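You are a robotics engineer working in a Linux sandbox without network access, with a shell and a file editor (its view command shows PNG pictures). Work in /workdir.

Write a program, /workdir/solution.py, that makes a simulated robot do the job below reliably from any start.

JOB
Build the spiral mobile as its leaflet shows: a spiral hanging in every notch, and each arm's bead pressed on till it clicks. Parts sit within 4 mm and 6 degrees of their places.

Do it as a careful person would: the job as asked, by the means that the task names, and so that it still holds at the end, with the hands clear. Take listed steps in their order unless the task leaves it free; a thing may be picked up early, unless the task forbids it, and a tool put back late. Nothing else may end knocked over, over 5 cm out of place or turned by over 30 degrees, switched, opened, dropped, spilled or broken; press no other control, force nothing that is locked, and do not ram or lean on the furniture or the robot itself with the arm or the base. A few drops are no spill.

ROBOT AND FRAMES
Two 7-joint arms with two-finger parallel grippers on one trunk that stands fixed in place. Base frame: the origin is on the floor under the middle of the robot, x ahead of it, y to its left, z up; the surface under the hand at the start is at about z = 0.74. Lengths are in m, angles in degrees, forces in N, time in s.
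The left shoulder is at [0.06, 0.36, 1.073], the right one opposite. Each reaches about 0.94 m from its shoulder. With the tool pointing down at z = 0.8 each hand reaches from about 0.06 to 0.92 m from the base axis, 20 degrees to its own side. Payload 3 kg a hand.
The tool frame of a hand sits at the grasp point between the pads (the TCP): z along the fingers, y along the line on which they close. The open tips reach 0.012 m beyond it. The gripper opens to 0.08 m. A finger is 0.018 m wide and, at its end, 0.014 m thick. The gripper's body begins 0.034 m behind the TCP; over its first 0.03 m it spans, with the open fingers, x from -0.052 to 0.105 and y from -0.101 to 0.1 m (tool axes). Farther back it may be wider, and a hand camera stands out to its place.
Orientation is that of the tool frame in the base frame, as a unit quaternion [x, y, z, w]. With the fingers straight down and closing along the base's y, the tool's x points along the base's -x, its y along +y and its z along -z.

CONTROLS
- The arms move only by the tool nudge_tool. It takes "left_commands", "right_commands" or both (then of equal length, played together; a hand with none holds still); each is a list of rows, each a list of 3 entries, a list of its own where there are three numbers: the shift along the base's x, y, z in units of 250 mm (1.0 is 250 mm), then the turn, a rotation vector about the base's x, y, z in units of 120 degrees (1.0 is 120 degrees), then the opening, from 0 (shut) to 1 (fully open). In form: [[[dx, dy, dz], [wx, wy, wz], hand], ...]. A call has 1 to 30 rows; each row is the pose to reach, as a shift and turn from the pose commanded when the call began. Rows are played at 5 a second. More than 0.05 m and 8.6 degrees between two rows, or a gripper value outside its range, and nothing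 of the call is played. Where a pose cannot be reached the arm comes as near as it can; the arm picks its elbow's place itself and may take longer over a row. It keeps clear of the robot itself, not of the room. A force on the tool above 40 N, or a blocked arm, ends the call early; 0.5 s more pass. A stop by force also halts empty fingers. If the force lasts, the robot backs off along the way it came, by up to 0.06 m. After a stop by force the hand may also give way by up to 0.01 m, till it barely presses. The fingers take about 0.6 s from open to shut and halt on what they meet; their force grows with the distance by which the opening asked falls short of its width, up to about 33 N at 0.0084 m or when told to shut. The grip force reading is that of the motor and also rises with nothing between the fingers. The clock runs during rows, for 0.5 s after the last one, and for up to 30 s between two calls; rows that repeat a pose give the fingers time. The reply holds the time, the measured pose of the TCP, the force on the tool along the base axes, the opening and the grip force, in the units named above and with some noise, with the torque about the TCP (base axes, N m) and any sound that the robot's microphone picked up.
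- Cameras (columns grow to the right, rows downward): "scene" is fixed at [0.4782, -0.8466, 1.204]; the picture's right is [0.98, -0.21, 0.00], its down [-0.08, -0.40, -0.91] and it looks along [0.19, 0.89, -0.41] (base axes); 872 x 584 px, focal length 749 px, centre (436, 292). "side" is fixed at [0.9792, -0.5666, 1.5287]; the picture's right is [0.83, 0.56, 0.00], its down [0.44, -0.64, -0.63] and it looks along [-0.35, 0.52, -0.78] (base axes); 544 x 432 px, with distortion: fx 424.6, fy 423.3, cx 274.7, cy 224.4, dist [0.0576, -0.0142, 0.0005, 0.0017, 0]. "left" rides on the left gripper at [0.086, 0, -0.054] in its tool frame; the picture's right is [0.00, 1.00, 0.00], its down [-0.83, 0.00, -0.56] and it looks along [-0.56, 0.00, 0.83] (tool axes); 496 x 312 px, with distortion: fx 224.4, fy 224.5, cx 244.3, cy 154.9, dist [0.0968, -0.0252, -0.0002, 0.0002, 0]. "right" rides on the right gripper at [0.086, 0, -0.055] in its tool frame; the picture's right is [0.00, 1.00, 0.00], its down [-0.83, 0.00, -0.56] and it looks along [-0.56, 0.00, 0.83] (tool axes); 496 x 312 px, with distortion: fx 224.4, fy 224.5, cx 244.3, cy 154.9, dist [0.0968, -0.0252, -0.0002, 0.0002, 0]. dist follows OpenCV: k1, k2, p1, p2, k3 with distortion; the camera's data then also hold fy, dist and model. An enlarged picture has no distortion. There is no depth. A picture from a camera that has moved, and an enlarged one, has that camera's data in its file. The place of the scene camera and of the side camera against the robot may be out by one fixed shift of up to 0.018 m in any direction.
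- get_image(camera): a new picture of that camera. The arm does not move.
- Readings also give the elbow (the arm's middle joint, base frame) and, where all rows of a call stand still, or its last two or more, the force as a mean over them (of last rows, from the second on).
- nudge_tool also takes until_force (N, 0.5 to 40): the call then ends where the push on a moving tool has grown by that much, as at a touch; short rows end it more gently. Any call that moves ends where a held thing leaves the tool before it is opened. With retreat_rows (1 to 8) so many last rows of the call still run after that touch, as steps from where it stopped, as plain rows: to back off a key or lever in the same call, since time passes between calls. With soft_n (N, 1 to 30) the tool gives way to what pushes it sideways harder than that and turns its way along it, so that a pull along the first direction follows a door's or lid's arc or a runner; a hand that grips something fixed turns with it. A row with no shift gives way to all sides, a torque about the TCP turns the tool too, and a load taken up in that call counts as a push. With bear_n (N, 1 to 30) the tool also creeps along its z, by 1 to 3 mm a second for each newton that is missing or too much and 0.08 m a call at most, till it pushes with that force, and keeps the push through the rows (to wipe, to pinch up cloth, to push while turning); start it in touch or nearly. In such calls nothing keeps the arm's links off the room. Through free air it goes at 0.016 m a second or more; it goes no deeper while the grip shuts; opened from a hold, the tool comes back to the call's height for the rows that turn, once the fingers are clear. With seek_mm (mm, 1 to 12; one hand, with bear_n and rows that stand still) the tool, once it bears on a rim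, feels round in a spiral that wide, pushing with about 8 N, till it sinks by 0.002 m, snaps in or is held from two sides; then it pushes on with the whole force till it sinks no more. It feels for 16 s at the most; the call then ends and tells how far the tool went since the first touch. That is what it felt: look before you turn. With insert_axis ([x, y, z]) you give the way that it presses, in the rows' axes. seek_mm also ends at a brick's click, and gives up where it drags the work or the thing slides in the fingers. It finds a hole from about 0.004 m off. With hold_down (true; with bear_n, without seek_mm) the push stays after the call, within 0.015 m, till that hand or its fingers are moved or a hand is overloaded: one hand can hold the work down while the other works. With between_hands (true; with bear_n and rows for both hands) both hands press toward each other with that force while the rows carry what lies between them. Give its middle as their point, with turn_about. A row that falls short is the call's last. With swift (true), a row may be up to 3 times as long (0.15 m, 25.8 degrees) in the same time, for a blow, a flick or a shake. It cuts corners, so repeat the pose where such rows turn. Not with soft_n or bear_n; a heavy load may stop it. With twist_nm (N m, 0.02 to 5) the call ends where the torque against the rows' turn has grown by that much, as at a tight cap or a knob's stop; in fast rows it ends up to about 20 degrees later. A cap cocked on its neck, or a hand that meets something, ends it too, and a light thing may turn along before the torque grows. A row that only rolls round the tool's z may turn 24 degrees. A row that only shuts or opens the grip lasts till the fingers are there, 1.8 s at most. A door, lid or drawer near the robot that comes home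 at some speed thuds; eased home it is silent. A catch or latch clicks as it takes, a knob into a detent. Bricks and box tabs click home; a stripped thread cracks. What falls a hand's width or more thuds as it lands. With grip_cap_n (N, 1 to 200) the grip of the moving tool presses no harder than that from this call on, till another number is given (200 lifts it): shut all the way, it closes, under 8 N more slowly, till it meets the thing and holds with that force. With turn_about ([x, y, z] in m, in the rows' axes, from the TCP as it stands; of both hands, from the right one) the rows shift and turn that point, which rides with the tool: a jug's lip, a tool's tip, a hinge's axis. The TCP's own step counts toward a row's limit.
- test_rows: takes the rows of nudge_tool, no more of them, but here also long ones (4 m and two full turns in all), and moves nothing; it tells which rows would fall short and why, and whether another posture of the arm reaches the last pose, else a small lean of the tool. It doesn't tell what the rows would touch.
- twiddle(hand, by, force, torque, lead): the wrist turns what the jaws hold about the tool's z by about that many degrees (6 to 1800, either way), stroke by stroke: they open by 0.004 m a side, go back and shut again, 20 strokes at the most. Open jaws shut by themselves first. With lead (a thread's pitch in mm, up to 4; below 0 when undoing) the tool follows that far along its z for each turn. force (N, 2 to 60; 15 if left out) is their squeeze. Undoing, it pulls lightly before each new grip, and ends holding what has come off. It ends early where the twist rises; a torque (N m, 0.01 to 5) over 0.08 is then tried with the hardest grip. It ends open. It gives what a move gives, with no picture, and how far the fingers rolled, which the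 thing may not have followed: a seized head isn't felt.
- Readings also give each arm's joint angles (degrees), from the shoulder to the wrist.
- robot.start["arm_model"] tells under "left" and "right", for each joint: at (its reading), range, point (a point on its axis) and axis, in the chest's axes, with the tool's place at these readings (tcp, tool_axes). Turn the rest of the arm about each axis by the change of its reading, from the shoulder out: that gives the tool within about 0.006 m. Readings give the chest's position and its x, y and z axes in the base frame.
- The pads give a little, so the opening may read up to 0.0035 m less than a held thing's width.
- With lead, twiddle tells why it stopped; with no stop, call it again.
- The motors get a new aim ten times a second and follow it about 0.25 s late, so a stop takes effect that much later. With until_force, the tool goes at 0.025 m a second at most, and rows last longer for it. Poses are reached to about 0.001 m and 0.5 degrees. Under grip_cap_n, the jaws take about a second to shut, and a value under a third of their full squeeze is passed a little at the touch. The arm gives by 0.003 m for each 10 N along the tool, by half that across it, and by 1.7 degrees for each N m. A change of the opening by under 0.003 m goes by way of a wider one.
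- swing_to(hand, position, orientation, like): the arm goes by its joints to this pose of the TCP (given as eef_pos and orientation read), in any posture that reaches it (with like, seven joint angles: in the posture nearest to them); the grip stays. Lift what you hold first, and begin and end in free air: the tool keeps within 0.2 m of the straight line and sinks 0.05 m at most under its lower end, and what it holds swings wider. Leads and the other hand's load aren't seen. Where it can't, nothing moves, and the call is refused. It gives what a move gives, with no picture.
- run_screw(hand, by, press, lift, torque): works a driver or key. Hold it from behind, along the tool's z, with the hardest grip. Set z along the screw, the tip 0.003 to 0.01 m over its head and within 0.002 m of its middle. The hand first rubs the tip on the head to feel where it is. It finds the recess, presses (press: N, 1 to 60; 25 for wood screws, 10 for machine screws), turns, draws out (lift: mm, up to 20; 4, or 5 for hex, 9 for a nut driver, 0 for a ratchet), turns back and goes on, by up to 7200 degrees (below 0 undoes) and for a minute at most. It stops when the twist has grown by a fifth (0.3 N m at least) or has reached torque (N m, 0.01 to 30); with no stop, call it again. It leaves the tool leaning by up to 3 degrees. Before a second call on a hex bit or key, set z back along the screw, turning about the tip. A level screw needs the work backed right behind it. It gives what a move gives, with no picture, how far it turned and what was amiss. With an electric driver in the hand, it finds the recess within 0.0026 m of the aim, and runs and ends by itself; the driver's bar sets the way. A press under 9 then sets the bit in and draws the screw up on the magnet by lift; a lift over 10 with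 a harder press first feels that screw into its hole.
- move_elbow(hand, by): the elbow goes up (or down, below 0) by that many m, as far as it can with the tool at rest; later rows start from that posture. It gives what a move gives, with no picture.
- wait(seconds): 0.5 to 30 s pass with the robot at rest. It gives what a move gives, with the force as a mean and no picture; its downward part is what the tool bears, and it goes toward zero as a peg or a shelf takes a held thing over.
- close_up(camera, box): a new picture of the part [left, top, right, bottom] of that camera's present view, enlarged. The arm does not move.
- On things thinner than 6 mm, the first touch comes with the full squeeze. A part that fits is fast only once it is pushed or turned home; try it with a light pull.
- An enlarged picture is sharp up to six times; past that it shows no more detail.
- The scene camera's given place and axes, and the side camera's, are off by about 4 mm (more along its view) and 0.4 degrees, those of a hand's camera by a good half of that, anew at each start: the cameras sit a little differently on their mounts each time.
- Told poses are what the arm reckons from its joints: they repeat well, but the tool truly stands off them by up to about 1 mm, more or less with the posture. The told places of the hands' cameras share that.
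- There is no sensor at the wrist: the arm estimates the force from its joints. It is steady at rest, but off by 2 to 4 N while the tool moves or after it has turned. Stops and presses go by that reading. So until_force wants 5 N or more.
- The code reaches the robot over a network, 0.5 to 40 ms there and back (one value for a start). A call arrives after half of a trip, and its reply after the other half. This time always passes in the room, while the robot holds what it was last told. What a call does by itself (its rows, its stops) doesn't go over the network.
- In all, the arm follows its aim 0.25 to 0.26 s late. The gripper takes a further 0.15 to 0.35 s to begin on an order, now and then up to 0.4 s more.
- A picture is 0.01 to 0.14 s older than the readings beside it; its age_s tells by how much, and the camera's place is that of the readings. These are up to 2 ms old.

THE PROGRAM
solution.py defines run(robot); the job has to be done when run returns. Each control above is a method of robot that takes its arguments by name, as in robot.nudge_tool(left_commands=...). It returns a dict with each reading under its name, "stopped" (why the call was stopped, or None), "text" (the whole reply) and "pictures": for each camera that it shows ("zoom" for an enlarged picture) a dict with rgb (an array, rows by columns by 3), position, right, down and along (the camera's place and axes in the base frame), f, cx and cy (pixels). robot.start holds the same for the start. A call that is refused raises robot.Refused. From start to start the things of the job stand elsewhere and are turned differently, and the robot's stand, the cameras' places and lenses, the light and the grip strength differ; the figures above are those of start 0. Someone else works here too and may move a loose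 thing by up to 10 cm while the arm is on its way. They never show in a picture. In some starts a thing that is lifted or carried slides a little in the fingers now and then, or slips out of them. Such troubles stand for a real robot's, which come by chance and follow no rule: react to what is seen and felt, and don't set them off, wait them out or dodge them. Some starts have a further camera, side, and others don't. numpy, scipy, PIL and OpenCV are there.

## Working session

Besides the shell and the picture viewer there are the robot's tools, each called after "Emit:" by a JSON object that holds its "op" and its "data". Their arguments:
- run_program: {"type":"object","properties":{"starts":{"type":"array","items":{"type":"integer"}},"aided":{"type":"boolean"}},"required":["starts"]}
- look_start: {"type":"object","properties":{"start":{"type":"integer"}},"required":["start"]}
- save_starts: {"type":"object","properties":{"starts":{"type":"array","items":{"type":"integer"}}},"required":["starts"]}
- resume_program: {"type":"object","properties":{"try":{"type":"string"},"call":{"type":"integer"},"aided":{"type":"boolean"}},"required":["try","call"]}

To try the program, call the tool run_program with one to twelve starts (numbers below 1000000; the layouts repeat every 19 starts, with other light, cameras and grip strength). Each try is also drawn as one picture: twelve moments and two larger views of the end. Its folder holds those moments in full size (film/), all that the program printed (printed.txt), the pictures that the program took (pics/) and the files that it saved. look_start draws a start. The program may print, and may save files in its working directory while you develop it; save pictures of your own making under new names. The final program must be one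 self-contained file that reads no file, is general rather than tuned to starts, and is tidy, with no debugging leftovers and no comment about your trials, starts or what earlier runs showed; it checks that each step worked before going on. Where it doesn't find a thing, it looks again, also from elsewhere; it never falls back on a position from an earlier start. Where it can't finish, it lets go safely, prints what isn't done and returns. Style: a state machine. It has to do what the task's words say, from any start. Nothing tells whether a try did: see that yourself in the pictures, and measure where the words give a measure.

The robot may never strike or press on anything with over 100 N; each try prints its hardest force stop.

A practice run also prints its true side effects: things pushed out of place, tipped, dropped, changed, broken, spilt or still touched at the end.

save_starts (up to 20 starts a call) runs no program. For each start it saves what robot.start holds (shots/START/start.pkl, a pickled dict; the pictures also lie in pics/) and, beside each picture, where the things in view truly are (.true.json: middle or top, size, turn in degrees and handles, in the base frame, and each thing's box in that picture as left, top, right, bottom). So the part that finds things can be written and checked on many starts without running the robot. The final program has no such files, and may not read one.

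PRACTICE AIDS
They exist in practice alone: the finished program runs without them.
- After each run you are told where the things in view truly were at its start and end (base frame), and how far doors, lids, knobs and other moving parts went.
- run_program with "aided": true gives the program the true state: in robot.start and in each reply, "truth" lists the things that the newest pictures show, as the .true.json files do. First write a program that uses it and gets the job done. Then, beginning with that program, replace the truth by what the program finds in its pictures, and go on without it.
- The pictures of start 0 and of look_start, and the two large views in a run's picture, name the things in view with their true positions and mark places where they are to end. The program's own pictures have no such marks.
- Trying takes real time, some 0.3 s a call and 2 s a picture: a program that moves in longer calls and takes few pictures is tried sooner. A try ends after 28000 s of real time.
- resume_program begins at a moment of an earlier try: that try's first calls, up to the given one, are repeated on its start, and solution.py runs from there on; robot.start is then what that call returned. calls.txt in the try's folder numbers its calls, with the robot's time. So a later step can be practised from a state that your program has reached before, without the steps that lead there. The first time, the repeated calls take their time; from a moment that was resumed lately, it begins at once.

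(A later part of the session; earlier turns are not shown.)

```bash
cd /workdir; sed -n 1,300p src/i_steps.py
```

```text
# ---------------------------------------------------------------- the leaflet's steps

class State(Enum):
    SURVEY = "finding the parts"
    SEARCH = "finding a part again"
    CLEAR = "making room for the mobile"
    POST = "the post in the foot"
    HUB = "the hub on the post"
    ARMS = "the arms in the hub"
    INNER = "the inner spirals"
    OUTER = "the outer spirals"
    BEADS = "the beads"
    CHECK = "checking the arms"
    FINISH = "standing the mobile upright"
    DONE = "done"


# The arms in the order in which they come round in each step, so that the purple one ends in front.
ROUNDS = {State.ARMS: (0, 3, 2, 1), State.INNER: (0, 3, 2, 1), State.OUTER: (1, 0, 3, 2), State.BEADS: (2, 1, 0, 3)}
MISSES = np.array([[0, 0], [0, 1], [0, -1], [1, 0], [-1, 0], [0, 2], [0, -2]])


def station_yaws(k):
    """The hub's yaw with arm k pointing at the robot, and after it others that leave more room at the sides."""
    return [180 - 90 * k + aside for aside in (0, -45, 45, -25, 25, -65, 65)]


def coloured(classes, colour, points):
    """The share of these points that has the colour, in the view that shows least of it."""
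    return min(seen.share(seen.colour[colour], points) for seen in classes)


class Builder(Workshop):
    def __init__(self, robot):
        super().__init__(robot)
        self.upright, self.misses, self.sought = False, Counter(), set()
        self.clicked, self.unchecked, self.mended = set(), set(), set()

    def open_work(self):
        """For each state, what is left of it."""
        mobile = self.mobile
        if self.place is None:
            return {State.SURVEY: [None]}
        done = {State.ARMS: mobile.arms, State.BEADS: mobile.beads,
                State.INNER: {k for k, notch in mobile.spirals if notch == "inner"},
                State.OUTER: {k for k, notch in mobile.spirals if notch == "outer"}}
        busy = any(hand.held for hand in self.hands)
        work = {State.SEARCH: [name for name in PARTS if self.missing(name) and name not in self.sought and not busy],
                State.CLEAR: [] if mobile.post or self.right.held else self.in_the_way(),
                State.POST: [None] * (mobile.post is None), State.HUB: [None] * (mobile.hub is None),
                **{state: [k for k in order if k not in done[state]] for state, order in ROUNDS.items()},
                State.CHECK: sorted(self.unchecked & mobile.beads), State.FINISH: [None] * (not self.upright)}
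        return {state: left for state, left in work.items() if left}

    def in_the_way(self):
        return [thing for thing in self.world.things if thing.kind != "post"
                and (in_the_way(thing, self.mobile.foot.p, self.place) or not self.movable(thing))]

    def survey(self, _):
        world, uncalibrated = self.world, list(self.hands)
        for hand in self.hands:
            self.visit(hand, OUTLOOKS[0])
            hand.white = hand.white * table_colour(hand.look()) / 128
        for outlooks in (OUTLOOKS[:4], OUTLOOKS[4:7], OUTLOOKS[7:]):
            for hand in self.hands:
                self.park(self.other(hand))
                for outlook in outlooks:
                    self.visit(hand, outlook)
                    if hand in uncalibrated and hand.calibrate():
                        uncalibrated.remove(hand)
                    self.observe(hand, mapping=True)
            if world.foot() and world.leaflet and all(len(world.named(name)) >= count for name, count in PARTS.items()):
                break
        self.park(self.right)
        if world.foot() is None:
            raise Trouble("the foot is not to be seen")
        self.plan()

    def plan(self):
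        world = self.world
        world.mobile = Mobile(world.foot())
        world.floor.finish(world.things, world.mobile.foot, world.leaflet)
        self.place = choose_place(self.right.chain, world.floor, world.things, world.mobile.foot, world.leaflet)

    def recover(self, name):
        """A part that isn't found now is looked for again when its turn comes."""
        self.search(name)
        if self.missing(name):
            self.sought.add(name)

    def clear(self, thing):
        if not self.free(thing, anyhow):
            raise Trouble(f"the {thing.name} can't be moved")

    def look_down_on(self, point, far):
        """Brings the right hand's camera over a point, as straight above it as the arm can."""
        hand = self.right
        self.park(self.left)
        bearing = azimuth_of(point - hand.chain.shoulder)
        for aside, tilt in product((0, -20, 20), (34, 22, 10)):
            R = lean(bearing + aside, tilt, True)
            goal = Pose(point - R @ hand.camera(Z * far), R)
            q = hand.chain.posture(goal)
            if q is not None and hand.clearance(q, self.world.obstacles()) > 0.02:
                return self.travel(hand, goal, q)
        raise Trouble("the right hand can't look down there")

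    def view_socket(self):
        hand, mobile = self.right, self.mobile
        hand.grip(OPEN)
        for _ in range(3):
            self.look_down_on(mobile.foot.p, 0.19)
            view = self.look(hand, mobile.foot.p, 0.025)
            foot, support = fit_pose(socket_outline, mobile.foot, (0.002, 0.002, 0), (0, 0, 6), [view])
            if support > 0.8:
                mobile.foot = foot
                return
            for foot in find_feet(Classes(self.look(hand))):
                mobile.foot = foot.pose
        raise Trouble("the foot isn't where it was seen")

    def view_post(self):
        """Finds the standing post, and with it the foot."""
        hand, mobile = self.right, self.mobile
        hand.grip(OPEN)
        for aside in ((-0.08, 0, 0), (0, -0.08, 0), (0, 0.08, 0)):
            self.look_down_on(mobile.foot.p + aside, 0.36)
            near = [post for post in find_standing_posts(Classes(self.look(hand))) if norm(post.pose.p - mobile.post.p) < 0.15]
            if near:
                return mobile.stand(max(near, key=lambda post: post.merit).pose)
        mobile.post = None
        raise Trouble("the post doesn't stand in the foot")

    def way_in(self, post):
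        """The best way round to seat the held post and then draw the foot to its place by a low grip."""
        chain, mobile, world, ways = self.right.chain, self.mobile, self.world, []
        obstacles = np.vstack([body_of([thing for thing in world.things + [world.leaflet] if thing and thing.kind != "post"]), TRUNK])
        drawn = np.linspace(np.zeros(3), self.place - mobile.foot.p, 6)
        for quarter in range(4):
            seat = mobile.seat_of_post() * flat((0, 0, 0), 90 * quarter)
            tool = seat * post.pose.inverse()
            for height in TABLE + np.arange(0.08, 0.13, 0.005):
                path = [tool] + [Pose([*tool.p[:2], height] + shift, tool.R) for shift in drawn]
                path.append(path[-1].shifted(-tool.R[:, 2] * 0.06))
                if min(hand_gap(pose, 0.045, obstacles) for pose in path) > 0.008:
                    q = chain.posture(tool.shifted(Z * 0.06), *path)
                    if q is not None and links_gap(chain.links(q)[1], obstacles) > 0.05:
                        ways.append((min(chain.margin(q), 25) - 1000 * max(height, TABLE + 0.095), seat, q, height))
                    break
        return max(ways, key=lambda way: way[0])[1:] if ways else None

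    def lower_home(self, hand, tool, depth, slack):
        """Lowers the held part by its joint's depth to this pose of the tool, feeling for the way in if it must."""
        hand.go(tool.shifted(Z * (depth + 0.004 + slack)))
        hand.step(-Z * (depth + 0.008 + 2 * slack), pace=0.003, touch=8)
        if hand.pose.p[2] > tool.p[2] + 0.003:
            hand.seek(-Z, 12, 4)
        if abs(hand.pose.p[2] - tool.p[2]) > slack:
            raise Trouble(f"the {hand.held.name} doesn't go home")

    def set_post(self, _):
        hand, mobile = self.right, self.mobile
        if not hand.held:
            self.view_socket()
        self.fetch(hand, "post", accept=self.way_in)
        way = self.way_in(hand.held)
        if way is None:
            raise Trouble("the hand can't bring the post to the socket")
        seat, q, height = way
        self.travel(hand, (seat * hand.held.pose.inverse()).shifted(Z * 0.06), q)
        self.inspect(hand)
        try:
            with suppress(Slip):
                self.lower_home(hand, seat * hand.held.pose.inverse(), SOCKET_DEPTH, 0.01)
        except Trouble:
            hand.step(Z * 0.05, pace=0.01)
            raise
        hand.grip(0.035)
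        mobile.post = mobile.seat_of_post()
        try:
            self.draw_foot(hand, height)
        finally:
            hand.grip(0.045)
            hand.step(-hand.pose.R[:, 2] * 0.06, pace=0.012)

    def draw_foot(self, hand, height):
        """Grips the seated post low down, so that the foot doesn't tip, and draws it to the mobile's place."""
        mobile = self.mobile
        way = self.place - mobile.foot.p
        if norm(way) > 0.005:
            hand.go(Pose([*hand.pose.p[:2], height], hand.pose.R), touch=8)
            hand.grip(0)
            start = hand.pose.p
            hand.step(way + unit(way) * 0.005, pace=0.005)
            hand.step(-unit(way) * 0.005, pace=0.002)
            mobile.stand(mobile.post.shifted((hand.pose.p - start) * [1, 1, 0]))

    def set_hub(self, _):
        hand, mobile = self.right, self.mobile
        if not hand.held:
            self.view_post()
        self.fetch(hand, "hub")
        ways = []
        for quarter in range(4):
            tool = mobile.seat_of_hub() * flat((0, 0, 0), 90 * quarter) * hand.held.pose.inverse()
            q = hand.chain.posture(tool.shifted(Z * 0.06), tool.shifted(Z * 0.05 - heading(tool.yaw) * 0.05), tool)
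            if q is not None:
                ways.append((abs(q[6]), tool, q))
        if not ways:
            raise Trouble("the hand can't bring the hub to the post")
        _, tool, q = min(ways, key=lambda way: way[0])
        self.travel(hand, tool.shifted(Z * 0.06), q)
        views = []
        for side in (1, -1):
            hand.go(tool.shifted(Z * 0.05 - heading(tool.yaw) * 0.045 + heading(tool.yaw + 90) * side * 0.03))
            views.append(self.look(hand, mobile.post(SIGNS * POST / 2), 0.015))
        post, support = fit_pose(standing_post_outline, mobile.post, (0.004, 0.004, 0.0006), (2, 2, 5), views, None, mobile.foot)
        if support < 0.5:
            raise Trouble("the post isn't where it was seen")
        mobile.stand(post)
        hand.go(tool.shifted(Z * 0.05))
        self.inspect(hand)
        seat = flat(mobile.seat_of_hub().p, hand.load.pose.yaw + wrap(post.yaw - hand.load.pose.yaw, 90))
        tool = seat * hand.held.pose.inverse()
        with suppress(Slip), self.leaving(hand, tool.shifted(Z * 0.08)):
            self.lower_home(hand, tool, HUB_DEPTH, 0.004)
            hand.grip(0.072)
        mobile.hub = flat(seat.p, wrap(seat.yaw + 90, 90) - 90 - 90 * ROUNDS[State.ARMS][0])
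        try:
            self.view_hub(hand)
        except Trouble:
            mobile.hub = None
            raise

    def watch_hub(self):
        """Brings the left hand's camera to where it sees the hub from the front, and gives the hub's pose from there."""
        hand, hub = self.left, self.mobile.hub
        R = lean(azimuth_of(hub.p - hand.chain.shoulder), 20)
        goal = Pose(hub.p - R @ hand.camera(Z * 0.36), R)
        if norm(goal.p - hand.pose.p) > 0.04:
            self.travel(hand, goal)
        seen = self.fit_hub([self.look(hand, hub(SIGNS * HUB / 2), 0.02)], (0.006, 0.006, 0.0003), (2, 2, 2))
        if seen is None:
            raise Trouble("the hub can't be watched")
        return seen

    def fit_arm(self, k):
        hand, mobile = self.right, self.mobile
        self.fetch(hand, "arm", [facing - 90 * k for facing in (-90, -120, -60, -150, 180)])
        tool = mobile.seat_of_arm(k) * hand.held.pose.inverse()
        inward = heading(mobile.arm(k).yaw)
        above = tool.shifted(Z * 0.07 - inward * 0.02)
        q = hand.chain.posture(above, tool.shifted(-inward * 0.03), tool.shifted(inward * 0.01))
        self.travel(hand, above, q)
        views = []
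        for side in (1, -1):
            hand.go(above.shifted(np.cross(Z, inward) * side * 0.045))
            views.append(self.look(hand, mobile.hub(SIGNS * HUB / 2), 0.012))
        hub = self.fit_hub(views, (0.004, 0.004, 0.001), (2, 2, 3))
        if hub is None:
            raise Trouble("the hub isn't where it was seen")
        mobile.settle(hub)
        hand.go(above)
        self.inspect(hand)
        with suppress(Slip):
            self.insert_arm(k)
        hand.grip(0.024)
        mobile.arms.add(k)
        mobile.settle(hub)
        hand.step(Z * 0.07, pace=0.012)
        self.seat_arm(k)

    def insert_arm(self, k):
        """The post gives way too easily for a miss to be felt, so the left hand's camera watches the hub."""
        hand = self.right
        seat = self.mobile.seat_of_arm(k) * self.correction("arm")
        home, inward = seat * hand.held.pose.inverse(), seat.R[:, 0]

        def at(depth):
            return home.shifted(inward * (depth - BORE_DEPTH))

        def pushed():
            return (self.watch_hub().p - unpushed.p) @ inward

        hand.go(at(-0.009).shifted(Z * 0.01))
        hand.go(at(-0.004))
        unpushed = self.watch_hub()
        try:
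            hand.go(at(0.006), pace=0.002, touch=10)
            if pushed() > 0.003:
                hand.wiggle(inward, 0.0018)
            if pushed() > 0.004 or hand.go(at(BORE_DEPTH + 0.001), pace=0.002, touch=10) or pushed() > 0.009:
                self.misses["arm"] += 1
                raise Trouble("the arm doesn't go into the hub")
        except Trouble:
            hand.go(at(-0.025), pace=0.003)
            raise

    def correction(self, kind):
        """The shift across its way in with which a part is tried; one that has worked is kept."""
```

```bash
cd /workdir; sed -n 301,570p src/i_steps.py
```

```text
        return Pose(np.r_[0, MISSES[self.misses[kind] % len(MISSES)] * 0.001])

    def seat_arm(self, k):
        """Looks whether arm k is right in; if not, pushes it home by its pin, with the side of a finger."""
        hand, mobile = self.right, self.mobile
        stands = [hand.pose.shifted(heading(mobile.arm(k).yaw + 90) * aside) for aside in (0.04, -0.04)]
        for _ in range(5):
            stand = stands[0]
            hand.go(stand)
            self.view_hub(hand)
            try:
                arm = self.view_arm(hand, k, [stand])[0]
            except Trouble:
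                stands.pop(0)
                if stands:
                    continue
                mobile.arms.remove(k)
                raise
            inward = heading(arm.yaw)
            short = (mobile.arm(k).p - arm.p) @ inward
            if short < 0.002:
                return
            touching = Pose(arm.p - stand.R @ [-0.009, hand.aim / 2 + 0.007, 0.002], stand.R)
            above = touching.shifted(Z * 0.05 - inward * 0.008)
            hand.go(above)
            with self.leaving(hand, above):
                hand.go(touching.shifted(-inward * 0.008))
                hand.go(touching.shifted(inward * (short + 0.002)), pace=0.002, touch=8)
                hand.go(touching.shifted(-inward * 0.005), pace=0.003)

    def view_arm(self, hand, k, stands):
        """Measures arm k from these poses of the hand. Gives its pose, and the views."""
        mobile, views = self.mobile, []
        for stand in stands:
            hand.go(stand)
            views.append(self.look(hand, mobile.arm(k)(corners((0, 0.093), (0,), (0, -0.018))), 0.014))
        parts = [part for part in mobile.parts() if part.kind in ("spiral", "bead")]
        outline = lambda eye: arm_outline(eye, ARM_LEN - BORE_DEPTH - 0.003)
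        guess = mobile.arm(k)
        arm, support = fit_pose(outline, guess, (0.005, 0.004, 0.002), (0, 3, 4), views, body_of(parts), guess * Pose(X * 0.1))
        if support < 0.45:
            raise Trouble("an arm isn't where it should be")
        return arm, views

    def stands(self, k):
        """The left hand's pose before the tip of arm k, and those to the left and right that it looks from."""
        arm = self.mobile.arm(k)
        R, inward = lean(arm.yaw, 90, True), heading(arm.yaw)
        return [Pose(arm.p - inward * back + np.cross(Z, inward) * side - Z * 0.01, R)
                for back, side in ((0.065, 0), (0.045, 0.06), (0.045, -0.06))]

    def come_to_arm(self, k):
        """Brings the left hand, level, before arm k; measures the arm, and what the hand holds."""
        hand = self.left
        front, *sides = self.stands(k)
        self.travel(hand, front, hand.chain.posture(front, *sides, front.shifted(front.R[:, 2] * 0.14 - Z * 0.045)))
        arm = self.view_arm(hand, k, sides)[0]
        if hand.held:
            hand.go(front)
            self.inspect(hand)
        return arm

    def find_ring(self, arm, views, notch, colour):
        """The spiral that was hung toward this notch, wherever on the arm it has ended; None if there is none."""
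        classes, best, best_merit = [Classes(view) for view in views], None, 1.15
        for aside in (0, -1, 1, -2, 2, -3, -4, -5, -6, -7):
            along = NOTCH[notch] + 0.008 * aside
            if along > 0 and best_merit < 1.35:
                guess = hanging(arm, along)
                ring, support = fit_pose(ring_outline, guess, (0.001, 0.001, 0.005), (10, 4, 2), views,
                                         carried(arm, BODIES["arm"]), guess * Pose(X * RING_R))
                coil = ring(corners(-COIL_FROM - np.arange(0.002, 0.012, 0.002), np.linspace(-0.006, 0.006, 5), (0,)))
                merit = support + coloured(classes, colour, coil) - 0.2 * (aside != 0)
                if merit > best_merit:
                    best, best_merit = Thing("spiral", ring, colour), merit
        return best

    def thread(self, arm, notch, first):
        """Leads the held spiral's ring along the arm from the first place on, and leaves it in the notch."""
        hand = self.left
        level, upright = Pose(R=lean(arm.yaw, 90, True)), Pose(R=hanging(arm, 0).R @ hand.held.pose.R.T)
        R, ring = level.toward(upright, min(1, 20 / (norm(turn_of(upright.R @ level.R.T)) + 1e-6))).R, hand.held

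        def ring_at(along, drop=0.0):
            return Pose(arm(X * along) - Z * drop - R @ ring.pose.p, R)

        with suppress(Slip), self.leaving(hand, ring_at(-0.05, 0.004), 0.046):
            for along in first:
                hand.go(ring_at(along), pace=0.015)
            if hand.go(ring_at(NOTCH[notch]), pace=0.008, touch=8):
                raise Trouble(f"the ring of the {ring.name} caught on the arm")
            hand.go(ring_at(NOTCH[notch], 0.008), pace=0.002)
            hand.grip(0.046)

    def true_up(self, k, notch, measured=None):
        """Sees that the spiral hangs straight in its notch; if it doesn't, takes it once more and sets it there."""
        hand, colour = self.left, COLOURS[k] if notch == "outer" else "orange"
        front, *sides = self.stands(k)
        for tries_left in (2, 1, 0):
            arm, views = measured or self.view_arm(hand, k, sides)
            spiral, measured = self.find_ring(arm, views, notch, colour), None
            hand.go(front)
            if spiral is None:
                self.mobile.spirals.discard((k, notch))
                raise Trouble(f"the {colour} spiral doesn't hang on its arm")
            along = arm.inverse()(spiral.pose(X * RING_R))[0]
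            twist = wrap(azimuth_of(spiral.pose.R[:, 2]) - arm.yaw, 180)
            if abs(along - NOTCH[notch]) < 0.002 and abs(twist) < 6 or not tries_left:
                return
            tool = Pose(spiral.pose(-X * 0.045), turn(Z * np.clip(twist, -12, 12) / 2) @ front.R)
            hand.grip(0.046)
            hand.go(tool.shifted(-front.R[:, 2] * (along + 0.05)))
            hand.go(tool, pace=0.01)
            hand.grip(0, SQUEEZE["spiral"][0])
            hand.held = spiral.at(hand.pose.inverse() * spiral.pose)
            self.thread(arm, notch, [along])

    def hang(self, k, notch, name):
        self.fetch(self.left, name, station_yaws(k))
        self.turn_to(station_yaws(k)[0])
        self.park(self.right)
        self.thread(self.come_to_arm(k), notch, (-0.035, -0.012))
        self.mobile.spirals.add((k, notch))
        self.true_up(k, notch)

    def hang_inner(self, k):
        self.hang(k, "inner", "orange spiral")

    def hang_outer(self, k):
        self.hang(k, "outer", f"{COLOURS[k]} spiral")

    @contextmanager
    def holding_hub(self, k):
        """Turns arm k to the front, where the right hand holds the hub against presses along it."""
        self.turn_to(station_yaws(k)[0])
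        self.grip_hub(quarters=[k])
        try:
            yield
        finally:
            self.release_hub()

    def press_bead(self, k):
        hand, mobile = self.left, self.mobile
        self.fetch(hand, f"{COLOURS[k]} bead", station_yaws(k))
        with self.holding_hub(k):
            arm = self.come_to_arm(k)
            home = bead_seat(arm.shifted(Z * 0.0005) * self.correction("bead")) * hand.held.pose.inverse()
            inward, clicks = arm.R[:, 0], hand.link.clicks
            hand.go(home.shifted(-inward * 0.03))
            hand.go(home.shifted(-inward * (PIN_LEN + 0.003)))
            with suppress(Slip), self.leaving(hand, home.shifted(-inward * 0.06), 0.04):
                if self.press_on(home, inward):
                    hand.grip(0.04)
            if not hand.held:
                mobile.beads.add(k)
                self.unchecked.add(k)
                if hand.link.clicks > clicks:
                    self.clicked.add(k)
                return self.true_arm(k)
        self.misses["bead"] += 1
        self.put_back(hand)
        raise Trouble(f"the {COLOURS[k]} bead missed its pin")

    def press_on(self, home, inward):
        """Presses the held bead against its pin till it clicks. Tells whether the pin has gone into it."""
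        hand = self.left
        clicks, bead = hand.link.clicks, hand.held
        for overtravel in (0.009, 0.009, 0.012, 0.015):
            hand.press(home.p + inward * overtravel)
            if hand.link.clicks > clicks:
                break
            seen, support = hand.load.fitted(*SLID_PLAY[1], [hand.look(extent(hand.load), 0.012)], hand.pose)
            if support < 0.3 or norm(seen.p - home(bead.pose.p)) > 0.004:
                return False
            # The pin is in, but askew: a new grip lets the bead come straight.
            hand.grip(0.026)
            hand.grip(0)
            hand.held = bead
        return True

    def true_arm(self, k, crept=False):
        """With the hub held: presses the bead till it has clicked and the arm is home, and trues the outer spiral."""
        hand, mobile = self.left, self.mobile
        front, *sides = self.stands(k)
        for overtravel in (0.006, 0.009, 0.012, None):
            arm, views = self.view_arm(hand, k, sides)
            bead = fit_bead(Thing("bead", bead_seat(arm), COLOURS[k]), (0.001, 0.001, 0.004), views)[0]
            hand.go(front)
            if coloured(map(Classes, views), COLOURS[k], bead(SIGNS * 0.004)) < 0.5:
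                mobile.beads.discard(k)
                self.clicked.discard(k)
                raise Trouble(f"the {COLOURS[k]} bead isn't on its pin")
            inward, clicks = arm.R[:, 0], hand.link.clicks
            short = (bead_seat(mobile.arm(k)).p - bead.p) @ inward
            if k in self.clicked and short < 0.003 and not crept or overtravel is None:
                break
            crept = False
            touching = Pose(bead.p - inward * (BEAD_R + 0.012), front.R)
            hand.grip(0.002)
            with self.leaving(hand, touching.shifted(-inward * 0.04)):
                hand.go(touching.shifted(-inward * 0.006))
                hand.press(touching.p + inward * (max(short, 0) + overtravel))
            if hand.link.clicks > clicks:
                self.clicked.add(k)
        self.unchecked.discard(k)
        self.true_up(k, "outer", (arm, views))

    def check_arm(self, k):
        with self.holding_hub(k):
            self.come_to_arm(k)
            self.true_arm(k, True)

    def finish(self, _):
        """Stands the mobile upright, and looks from above whether an arm has crept out of the hub."""
        hand, mobile = self.right, self.mobile
        self.turn_to(station_yaws(ROUNDS[State.BEADS][-1])[0])
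        self.look_down_on(mobile.hub.p, 0.22)
        self.view_hub(hand)
        for k in set(range(4)) - self.mended:
            bead = Thing("bead", bead_seat(mobile.arm(k)), COLOURS[k])
            seen, support = fit_bead(bead, (0.0005, 0.004, 0.004), [self.look(hand, bead.pose.p, 0.025)])
            if support < 0.3 or (bead.pose.p - seen.p) @ mobile.arm(k).R[:, 0] > 0.0008:
                self.unchecked.add(k)
        self.mended |= self.unchecked
        self.upright = not self.unchecked

    def let_go(self):
        """Lays down whatever is held, and brings both hands to rest."""
        for hand in sorted(self.hands, key=lambda hand: norm(hand.pose.p - self.place) if self.place is not None else 0):
            for _ in range(3):
                try:
                    if hand.held:
                        self.put_back(hand)
                    self.park(hand)
                    break
                except Trouble as trouble:
                    print(f"While letting go: {trouble}.")

    def run(self):
        steps = {State.SURVEY: self.survey, State.SEARCH: self.recover, State.CLEAR: self.clear, State.POST: self.set_post,
                 State.HUB: self.set_hub, State.ARMS: self.fit_arm, State.INNER: self.hang_inner,
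                 State.OUTER: self.hang_outer, State.BEADS: self.press_bead, State.CHECK: self.check_arm,
                 State.FINISH: self.finish}
        tries, failures = Counter(), 0
        while failures < 9:
            state, left = next(iter(self.open_work().items()), (State.DONE, None))
            stage = state, len(self.mobile.parts()) if self.mobile else 0
            tries[stage] += 1
            if state is State.DONE or tries[stage] > 25:
                break
            self.sought = set(filter(self.missing, self.sought))
            try:
                with suppress(Detour):
                    steps[state](left[0])
                failures = 0
            except Trouble as trouble:
                print(f"Trouble with {state.value}: {trouble}.")
                failures, self.shaken = failures + 1, True
                if failures % 3 == 0:
                    self.let_go()
        self.let_go()
        undone = [state.value for state in self.open_work() if state is not State.SEARCH]
        undone += [f"the click of the {COLOURS[k]} bead" for k in (self.mobile.beads if self.mobile else set()) - self.clicked]
        print("Not done: " + "; ".join(undone) + "." if undone else "The mobile is built.")


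def run(robot):
    Builder(robot).run()
```

```bash
cd /workdir; cat dev/tail.py; cat runs/035_start24/log.txt | cut -c1-200 | head -40; echo; head -20 runs/035_start29/log.txt | cut -c1-200; ls runs/035_start24 runs/035_start29 | head -70 | tr '\n' ' '
```

```text
# ======================= dev logging (not part of the final program)
import time as _time, traceback as _tb, sys as _sys, os as _os, pickle as _pk
np.set_printoptions(precision=4, suppress=True, linewidth=220)
_D = dict(n=0, pic=0, truth=[], t0=_time.time(), link=None)
def log(*a):
    with open('log.txt', 'a') as f: _print(*a, file=f)
_print = print
def print(*a): _print(*a); log('!!', *a)
def _where():
    return '<'.join([f.name for f in _tb.extract_stack()[:-2] if f.name not in ('call','play','run','<module>','wrapped','__exit__','_call','_fit_pose','fit_bead','fitted','<listcomp>','<genexpr>','_checked','checked') and 'solution' in f.filename][::-1][:4])
_call0 = Link.call
def _call(self, control, **k):
    _D['link'] = self
    r = _call0(self, control, **k); _D['n'] += 1
    if r.get('truth'): _D['truth'] = r['truth']
    if control not in ('close_up', 'get_image'):
        h = k.get('hand') or ('left' if 'left_commands' in k else 'right')
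        extra = [l for l in r['text'].split('\n') if l and not l.startswith(('left_','right_','time','chest','left joints','right joints','stops so','stopped in'))]
        log(f"[{_D['n']}] t={r['time']:.0f} {control[:5]} {h[0]} {_where()} p={r[h+'_eef_pos']} F={r[h+'_force']} o={r[h+'_opening']} q={[round(a) for a in r[h+'_joint angles']]} {(r['stopped'] or '')[:90]} {[e[:150] for e in extra] or ''}")
    return r
Link.call = _call
_ck0 = Hand.checked
def _checked(self, *a):
    try: return _ck0(self, *a)
    except Slip as e: log('!! SLIP', e, _where(), self.pose.p); raise
Hand.checked = _checked
def _draw(view, rows):
    im = (np.clip(view.rgb / np.percentile(view.rgb, 99.5), 0, 1) ** 0.7 * 255).astype('u1')[..., ::-1].copy()
    for r, col in rows:
        for u in view.project(r[:, :3]): cv2.circle(im, tuple(int(a) for a in np.clip(u, -99, 2000) * 16), 13, col, -1, cv2.LINE_AA, 4)
    return im
_fit0 = fit_pose
def _fit_pose(outline, guess, shift, angle, views, hidden=None, pivot=None):
    pose, support = _fit0(outline, guess, shift, angle, views, hidden, pivot)
    w = _where()
    if 'find_' not in w.split('<')[0]:
        _D['pic'] += 1; ims = []
        for v in views:
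            r = placed(outline, pose, pose)(np.zeros(6), v)
            keep = (r[:, 15] > 0) & v.shows(r[:, :3]) & ~screened(r[:, :3], v.pose.p, v.screens if hidden is None else np.vstack([v.screens, hidden]))
            ims.append(_draw(v, [(r[keep], (0, 255, 0))])[:312, :496])
        im = np.hstack([cv2.copyMakeBorder(i, 0, 312 - i.shape[0], 0, 496 - i.shape[1], 0) for i in ims])
        t = f"{_D['pic']} {w.split('<')[0]} {support:.2f}"
        cv2.putText(im, t, (3, 13), 0, 0.5, (0, 0, 0), 3); cv2.putText(im, t, (3, 13), 0, 0.5, (0, 255, 255), 1)
        cv2.imwrite(f"f{_D['pic']:03d}.jpg", im, [1, 88])
        d = (pivot or guess).inverse(); a, b = d * guess, d * pose
        near = sorted(_D['truth'], key=lambda t: min(norm(np.array(t['centre']) - pose(o)) for o in ((0,0,0),(0.06,0,0),(-0.0565,0,0),(0,0,-.015))))[:1]
        tr = ''
        for t in near:
            k = t['name'].split()[-1]; mid = pose({'arm': (0.0605,0,0), 'spiral': (-0.0565,0,0), 'foot': (0,0,-.015)}.get(k, (0,0,0)))
            tr = f"| true {k} err={np.round((mid - t['centre']) * 1000, 1)} yaw={t['yaw']} tilt={t['tilt']}"
        log(f"   fit {_D['pic']} {w} sup={support:.2f} p={pose.p} yaw={pose.yaw:.1f} d={np.round((b.p - a.p) * 1000, 1)} r={np.round(turn_of(b.R @ a.R.T), 1)} {tr}")
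        if _os.environ.get('KEEP') or KEEP: _pk.dump(dict(views=[dict(rgb=v.rgb.astype('f2'), p=v.pose.p, R=v.pose.R, f=v.f, c=v.centre, covered=v.covered, screens=v.screens) for v in views], guess=(guess.p, guess.R), pose=(pose.p, pose.R), pivot=pivot and (pivot.p, pivot.R), hidden=hidden, shift=shift, angle=angle, where=w, truth=_D['truth']), open(f"k{_D['pic']:03d}.pkl", 'wb'))
    return pose, support
fit_pose = _fit_pose
_fb0 = fit_bead
def fit_bead(bead, shift, views, pivot=None):
    global _fit0
    r = _fb0(bead, shift, views, pivot); keep = _fit0; _fit0 = lambda *a: r
    try: return _fit_pose(bead.outline, bead.pose, shift, 0, views, None, pivot)
    finally: _fit0 = keep
KEEP = False
def _wrap(cls, name):
    f = getattr(cls, name)
    def wrapped(self, *a, **k):
        log(f"== {name} {[getattr(x, 'name', x) for x in a if not callable(x) and not isinstance(x, list)]} real={_time.time() - _D['t0']:.0f}")
        try: r = f(self, *a, **k)
        except Trouble as e:
            log('   trouble in', name, e); raise
        if name == 'survey':
            log('   place', self.place, 'foot', self.mobile.foot.p, self.mobile.foot.yaw, 'leaflet', self.world.leaflet and self.world.leaflet.pose.p)
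            for t in self.world.things: log('     ', t.name, t.middle, round(t.pose.yaw), round(t.merit, 2))
            for h in self.hands: log('   mount', h.mount.p * 1000, turn_of(h.mount.R), h.white)
            _pk.dump(dict(things=[(t.kind, t.pose.p, t.pose.R, t.colour, t.merit) for t in self.world.things], foot=(self.mobile.foot.p, self.mobile.foot.R), leaflet=self.world.leaflet and (self.world.leaflet.pose.p, self.world.leaflet.pose.R), bare=self.world.floor.bare, place=self.place), open('world.pkl', 'wb'))
        if name == 'find_ring':
            log('   ring off', r and f"{(a[0].inverse()(r.pose(X * RING_R))[0] - NOTCH[a[2]]) * 1000:.1f}/{wrap(azimuth_of(r.pose.R[:, 2]) - a[0].yaw, 180):.0f}")
        if name == 'press_bead' and SIDE_VIEW: _side(self, self.mobile.arm(a[0])(X * 0.03), 'bead')
        if name in ('press_bead', 'hang_outer', 'hang_inner', 'check_arm') and _D['truth']: _state(self, name)
        if name == STOP_AFTER: raise SystemExit
        return r
    setattr(cls, name, wrapped)
STOP_AFTER = None; SIDE_VIEW = False
def _state(self, name):
    self.left.link.call('get_image', camera='scene'); T = _D['truth']
    hub = [t for t in T if 'hub' in t['name']]
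    if not hub: return
    c = np.array(hub[0]['centre']); out = []
    for a in sorted([t for t in T if t['name'].endswith('arm') and t['centre'][2] > 0.9], key=lambda t: wrap(azimuth_of(t['centre'] - c) + 225) ):
        d = np.array(a['centre']) - c; u = heading(azimuth_of(d))
        rs = sorted([((np.array(t['centre']) - c) @ u, wrap(t['yaw'] - a['yaw'], 180)) for t in T if 'spiral' in t['name'] and t['centre'][2] > 0.8 and unit((t['centre'] - c) * [1, 1, 0]) @ u > 0.9])
        out.append(f"az{azimuth_of(d):.0f} r{d @ u * 1000:.0f} " + ' '.join(f'{r * 1000:.0f}/{y:+.0f}' for r, y in rs))
    log('   STATE', name, ' | '.join(out))
def _side(self, p, text):
    link = self.left.link; c = link.robot.start['pictures']['scene']; v = View(c, camera_of(c)); u = v.project(np.array(p)); w, h = v.size / 12
    im = link.call('close_up', camera='scene', box=[float(x) for x in (u[0] - w, u[1] - h, u[0] + w, u[1] + h)])['pictures']['zoom']['rgb'][..., ::-1].copy()
    cv2.putText(im, text, (3, 25), 0, 0.9, (0, 0, 255), 2); cv2.imwrite(f"side{_D['pic']:03d}.jpg", im)
for _n in ('survey', 'clear', 'set_post', 'set_hub', 'fit_arm', 'hang_inner', 'hang_outer', 'press_bead', 'finish', 'turn_to', 'seat_arm', 'relay', 'take', 'put_back', 'find_ring', 'let_go', 'roll', 'drag', 'search', 'true_arm', 'check_arm', 'thread'): _wrap(Builder, _n)
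def _pack(v): return dict(rgb=v.rgb.astype('f2'), p=v.pose.p, R=v.pose.R, f=v.f, c=v.centre, covered=v.covered, screens=v.screens, tool=(v.tool.p, v.tool.R))
_ff0 = find_fallen
def find_fallen(views, part, possible):
    found = list(_ff0(views, part, possible)); _D['pic'] += 1
    ims = [_draw(v, [(placed(t.outline, t.pose, t.pose)(np.zeros(6), v)[::2], (0, 255, 0)) for t in found])[:312, :496] for v in views[:3]]
    im = np.hstack([cv2.copyMakeBorder(i, 0, 312 - i.shape[0], 0, 496 - i.shape[1], 0) for i in ims]); t = f"{_D['pic']} examine {part.name}"
    cv2.putText(im, t, (3, 13), 0, 0.5, (0, 0, 0), 3); cv2.putText(im, t, (3, 13), 0, 0.5, (0, 255, 255), 1); cv2.imwrite(f"f{_D['pic']:03d}.jpg", im, [1, 88])
    _pk.dump(dict(views=[_pack(v) for v in views], truth=_D['truth'], name=part.name, at=views[0].on_level(views[0].size / 2, TABLE + .01)), open(f"ex{_D['pic']:03d}.pkl", 'wb'))
    out = []
    for t in found:
        tr = [x for x in _D['truth'] if x['name'].split()[-1] == part.kind and norm(t.middle - x['centre']) < 0.015]
        out.append(f"{np.round(t.middle, 3)} yaw={t.pose.yaw:.0f} askew={askew(t.kind, t.pose.R[2]):.0f}" + (f" roll={roll_of(t):.0f}" if t.kind == 'spiral' else '') + (f" err={np.round((t.middle - tr[0]['centre']) * 1000).astype(int)} tilt={tr[0]['tilt']}" if tr else ''))
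    log(f"   EXAM {_D['pic']} {part.name} views={len(views)}:", ' | '.join(out))
    return found
_run0 = run
def run(robot):
    try: _run0(robot)
    except SystemExit: pass
    except Exception: log(_tb.format_exc()); _print(_tb.format_exc()[-600:])
    log('end real', round(_time.time() - _D['t0']), 'calls', _D['n'], 'cpu', round(_time.process_time()))
== survey [None] real=0
[1] t=1 swing l swing_to<swing<cross_to<travel p=[0.5002, 0.3307, 1.0999] F=[0.5, -0.1, -0.9] o=0.0799 q=[1, -14, 2, 128, 1, 76, 3]  
[3] t=3 swing r swing_to<swing<cross_to<travel p=[0.4994, -0.3301, 1.1] F=[-0.1, -2.1, -1.4] o=0.0799 q=[4, -14, 0, 128, 1, 76, 3]  
[5] t=5 swing r swing_to<swing<cross_to<travel p=[0.4603, -0.4692, 1.1] F=[0.8, -1.7, -1.1] o=0.0799 q=[-13, -18, -1, 132, -3, 76, -13]  
[9] t=7 swing l swing_to<swing<cross_to<travel p=[0.6801, 0.2996, 1.0602] F=[0.8, -0.3, -0.2] o=0.0799 q=[3, 16, 3, 97, -1, 71, 6]  
[11] t=9 swing l swing_to<swing<cross_to<travel p=[0.66, 0.0395, 1.0695] F=[1.4, -0.2, 0.1] o=0.0799 q=[28, 24, 0, 86, 0, 70, 28]  
[13] t=11 swing l swing_to<swing<cross_to<travel p=[0.4994, 0.0397, 1.0902] F=[0.8, 0.3, 0.0] o=0.0799 q=[30, 3, 4, 110, 5, 75, 33]  
[15] t=14 swing l swing_to<swing<cross_to<travel p=[0.4601, 0.4693, 1.1002] F=[-0.1, 0.1, -0.2] o=0.0799 q=[-14, -18, 0, 132, -3, 76, -13]  
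[16] t=16 swing r swing_to<swing<cross_to<travel p=[0.5008, -0.3288, 1.0998] F=[1.3, -2.9, 1.1] o=0.0799 q=[3, -14, 1, 128, 1, 76, 4]  
[20] t=18 swing r swing_to<swing<cross_to<travel p=[0.6804, -0.2985, 1.0595] F=[0.1, -0.6, -0.7] o=0.0799 q=[4, 17, 2, 97, 0, 72, 6]  
[22] t=20 swing r swing_to<swing<cross_to<travel p=[0.6602, -0.0382, 1.0697] F=[0.9, -0.5, 0.4] o=0.0799 q=[28, 24, 0, 86, 0, 70, 28]  
[24] t=22 swing r swing_to<swing<cross_to<travel p=[0.5007, -0.0389, 1.0895] F=[1.5, -1.6, 0.7] o=0.0799 q=[30, 4, 4, 110, 6, 75, 33]  
[26] t=25 swing r swing_to<swing<cross_to<travel p=[0.4607, -0.47, 1.1] F=[1.8, -0.4, -1.7] o=0.0799 q=[-14, -18, -1, 132, -3, 76, -13]  
   place [ 0.66 -0.01  0.77] foot [0.6868 0.0718 0.77  ] -1.0530039525542292 leaflet [0.7976 0.1605 0.74  ]
      orange spiral [0.5026 0.3586 0.754 ] -2 0.82
      blue spiral [0.5072 0.289  0.754 ] 5 0.77
      purple spiral [0.5085 0.4324 0.754 ] 0 0.75
      orange spiral [0.7004 0.2971 0.754 ] -1 0.9
      orange spiral [0.7447 0.4298 0.754 ] 16 0.84
      green spiral [0.6914 0.3481 0.754 ] 0 0.85
      arm [ 0.5914 -0.2005  0.76  ] 31 0.7
      arm [ 0.6105 -0.2314  0.76  ] 31 0.69
      arm [ 0.6291 -0.2622  0.76  ] 31 0.9
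      hub [ 0.8627 -0.2767  0.762 ] -12 0.63
      post [ 0.5861 -0.0681  0.749 ] 0 0.68
      arm [ 0.5728 -0.1705  0.76  ] 31 0.73
      orange spiral [0.5341 0.2132 0.754 ] 7 0.71
      yellow spiral [0.7004 0.2196 0.754 ] 1 0.6
      green bead [0.5585 0.0607 0.747 ] 0 0.79
      blue bead [0.6911 0.174  0.747 ] 0 0.65
      yellow bead [0.4931 0.0311 0.747 ] 0 0.73
      purple bead [ 0.7145 -0.0505  0.747 ] 0 0.69
   mount [-2.6143  1.7738 -0.9884] [-0.0233 -0.0333 -0.0874] [1.2087 1.1675 1.1174]
   mount [-0.1775 -0.8705 -1.5201] [-0.0147 -0.1257 -0.2381] [1.1986 1.1234 1.0483]
== take ['left', 'green bead', False] real=21
[27] t=28 swing l swing_to<swing<cross_to<travel p=[0.5826, 0.3079, 0.9879] F=[0.6, -0.6, -0.6] o=0.0799 q=[8, 1, 0, 131, -14, 46, 21]  
[28] t=30 swing l swing_to<swing<cross_to<travel p=[0.5587, 0.0611, 0.8648] F=[0.6, -0.5, -1.3] o=0.0799 q=[38, 21, -8, 130, -26, 15, 55]  
   fit 1 close_in<take<_tip<_run0 sup=0.99 p=[0.5587 0.0618 0.747 ] yaw=0.0 d=[0.1 0.5 0. ] r=[0. 0. 0.] | true bead err=[-0.3  0.8 -2. ] yaw=-104.0 tilt=0
[31] t=31 nudge l grip<take<_tip<_run0 p=[0.5586, 0.0609, 0.865] F=[0.7, -0.4, -0.6] o=0.04 q=[38, 21, -8, 130, -25, 15, 54]  
[32] t=32 nudge l step<go<take<_tip p=[0.5581, 0.0615, 0.8154] F=[1.5, -1.4, 0.0] o=0.04 q=[40, 28, -10, 129, -27, 10, 58]  

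== survey [None] real=0
[1] t=1 swing l swing_to<swing<cross_to<travel p=[0.5, 0.3301, 1.1002] F=[0.9, -0.3, -0.5] o=0.0799 q=[6, -14, -2, 128, 0, 76, 4]  
[3] t=3 swing r swing_to<swing<cross_to<travel p=[0.4999, -0.3302, 1.1004] F=[-1.5, -2.1, 1.8] o=0.0799 q=[3, -14, 1, 128, 1, 76, 3]  
[5] t=5 swing r swing_to<swing<cross_to<travel p=[0.4608, -0.4687, 1.1001] F=[-3.7, -1.5, 1.4] o=0.0799 q=[-14, -18, 0, 132, -2, 76, -13]  
[9] t=7 swing l swing_to<swing<cross_to<travel p=[0.6809, 0.3, 1.0597] F=[-1.0, -1.0, 0.4] o=0.0799 q=[6, 17, -1, 97, 1, 71, 5]  
[11] t=9 swing l swing_to<swing<cross_to<travel p=[0.6605, 0.0413, 1.0696] F=[0.1, -1.0, 0.1] o=0.0799 q=[27, 24, 1, 86, 0, 70, 28]  
[13] t=12 swing l swing_to<swing<cross_to<travel p=[0.5, 0.0399, 1.0901] F=[1.6, -0.2, 0.1] o=0.0799 q=[30, 4, 4, 110, 5, 75, 32]  
[15] t=15 swing l swing_to<swing<cross_to<travel p=[0.4599, 0.4702, 1.1003] F=[0.1, 0.1, 0.6] o=0.0799 q=[-14, -18, -1, 132, -2, 76, -13]  
[16] t=17 swing r swing_to<swing<cross_to<travel p=[0.5, -0.3309, 1.1] F=[-1.4, -0.3, 0.6] o=0.0799 q=[3, -14, 0, 128, 1, 76, 3]  
[20] t=19 swing r swing_to<swing<cross_to<travel p=[0.68, -0.3011, 1.0603] F=[-2.8, -0.9, -0.9] o=0.0799 q=[4, 16, 1, 97, 0, 72, 5]  
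[22] t=22 swing r swing_to<swing<cross_to<travel p=[0.6592, -0.0402, 1.0703] F=[-1.8, -0.9, -0.4] o=0.0799 q=[28, 24, 0, 86, 0, 70, 28]  
[24] t=25 swing r swing_to<swing<cross_to<travel p=[0.5003, -0.0394, 1.0902] F=[-0.9, -2.3, 1.6] o=0.0799 q=[30, 4, 4, 110, 6, 75, 32]  
[26] t=28 swing r swing_to<swing<cross_to<travel p=[0.46, -0.4704, 1.0998] F=[-1.0, 0.2, 0.4] o=0.0799 q=[-14, -19, 0, 133, -2, 75, -14]  
   place [ 0.73 -0.06  0.77] foot [ 0.7935 -0.0475  0.77  ] -1.0826558245294509 leaflet [0.9179 0.0544 0.74  ]
      orange spiral [0.8231 0.3372 0.754 ] -13 0.78
      yellow spiral [0.806  0.1336 0.754 ] 2 0.68
      orange spiral [0.7981 0.1881 0.754 ] 0 0.68
      green spiral [0.8117 0.2487 0.754 ] 5 0.57
      orange spiral [0.611  0.1282 0.754 ] -8 0.57
      orange spiral [0.6432 0.2651 0.754 ] 2 0.53
runs/035_start24: calls.txt ex003.pkl ex005.pkl f001.jpg f002.jpg f003.jpg f004.jpg f005.jpg f006.jpg f007.jpg film film.png log.txt pics printed.txt solution.py world.pkl  runs/035_start29: calls.txt ex002.pkl ex003.pkl ex004.pkl ex005.pkl ex006.pkl ex007.pkl ex008.pkl ex009.pkl ex010.pkl f001.jpg f002.jpg f003.jpg f004.jpg f005.jpg f006.jpg f007.jpg f008.jpg f009.jpg f010.jpg f011.jpg film film.png log.txt pics printed.txt solution.py world.pkl 
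```

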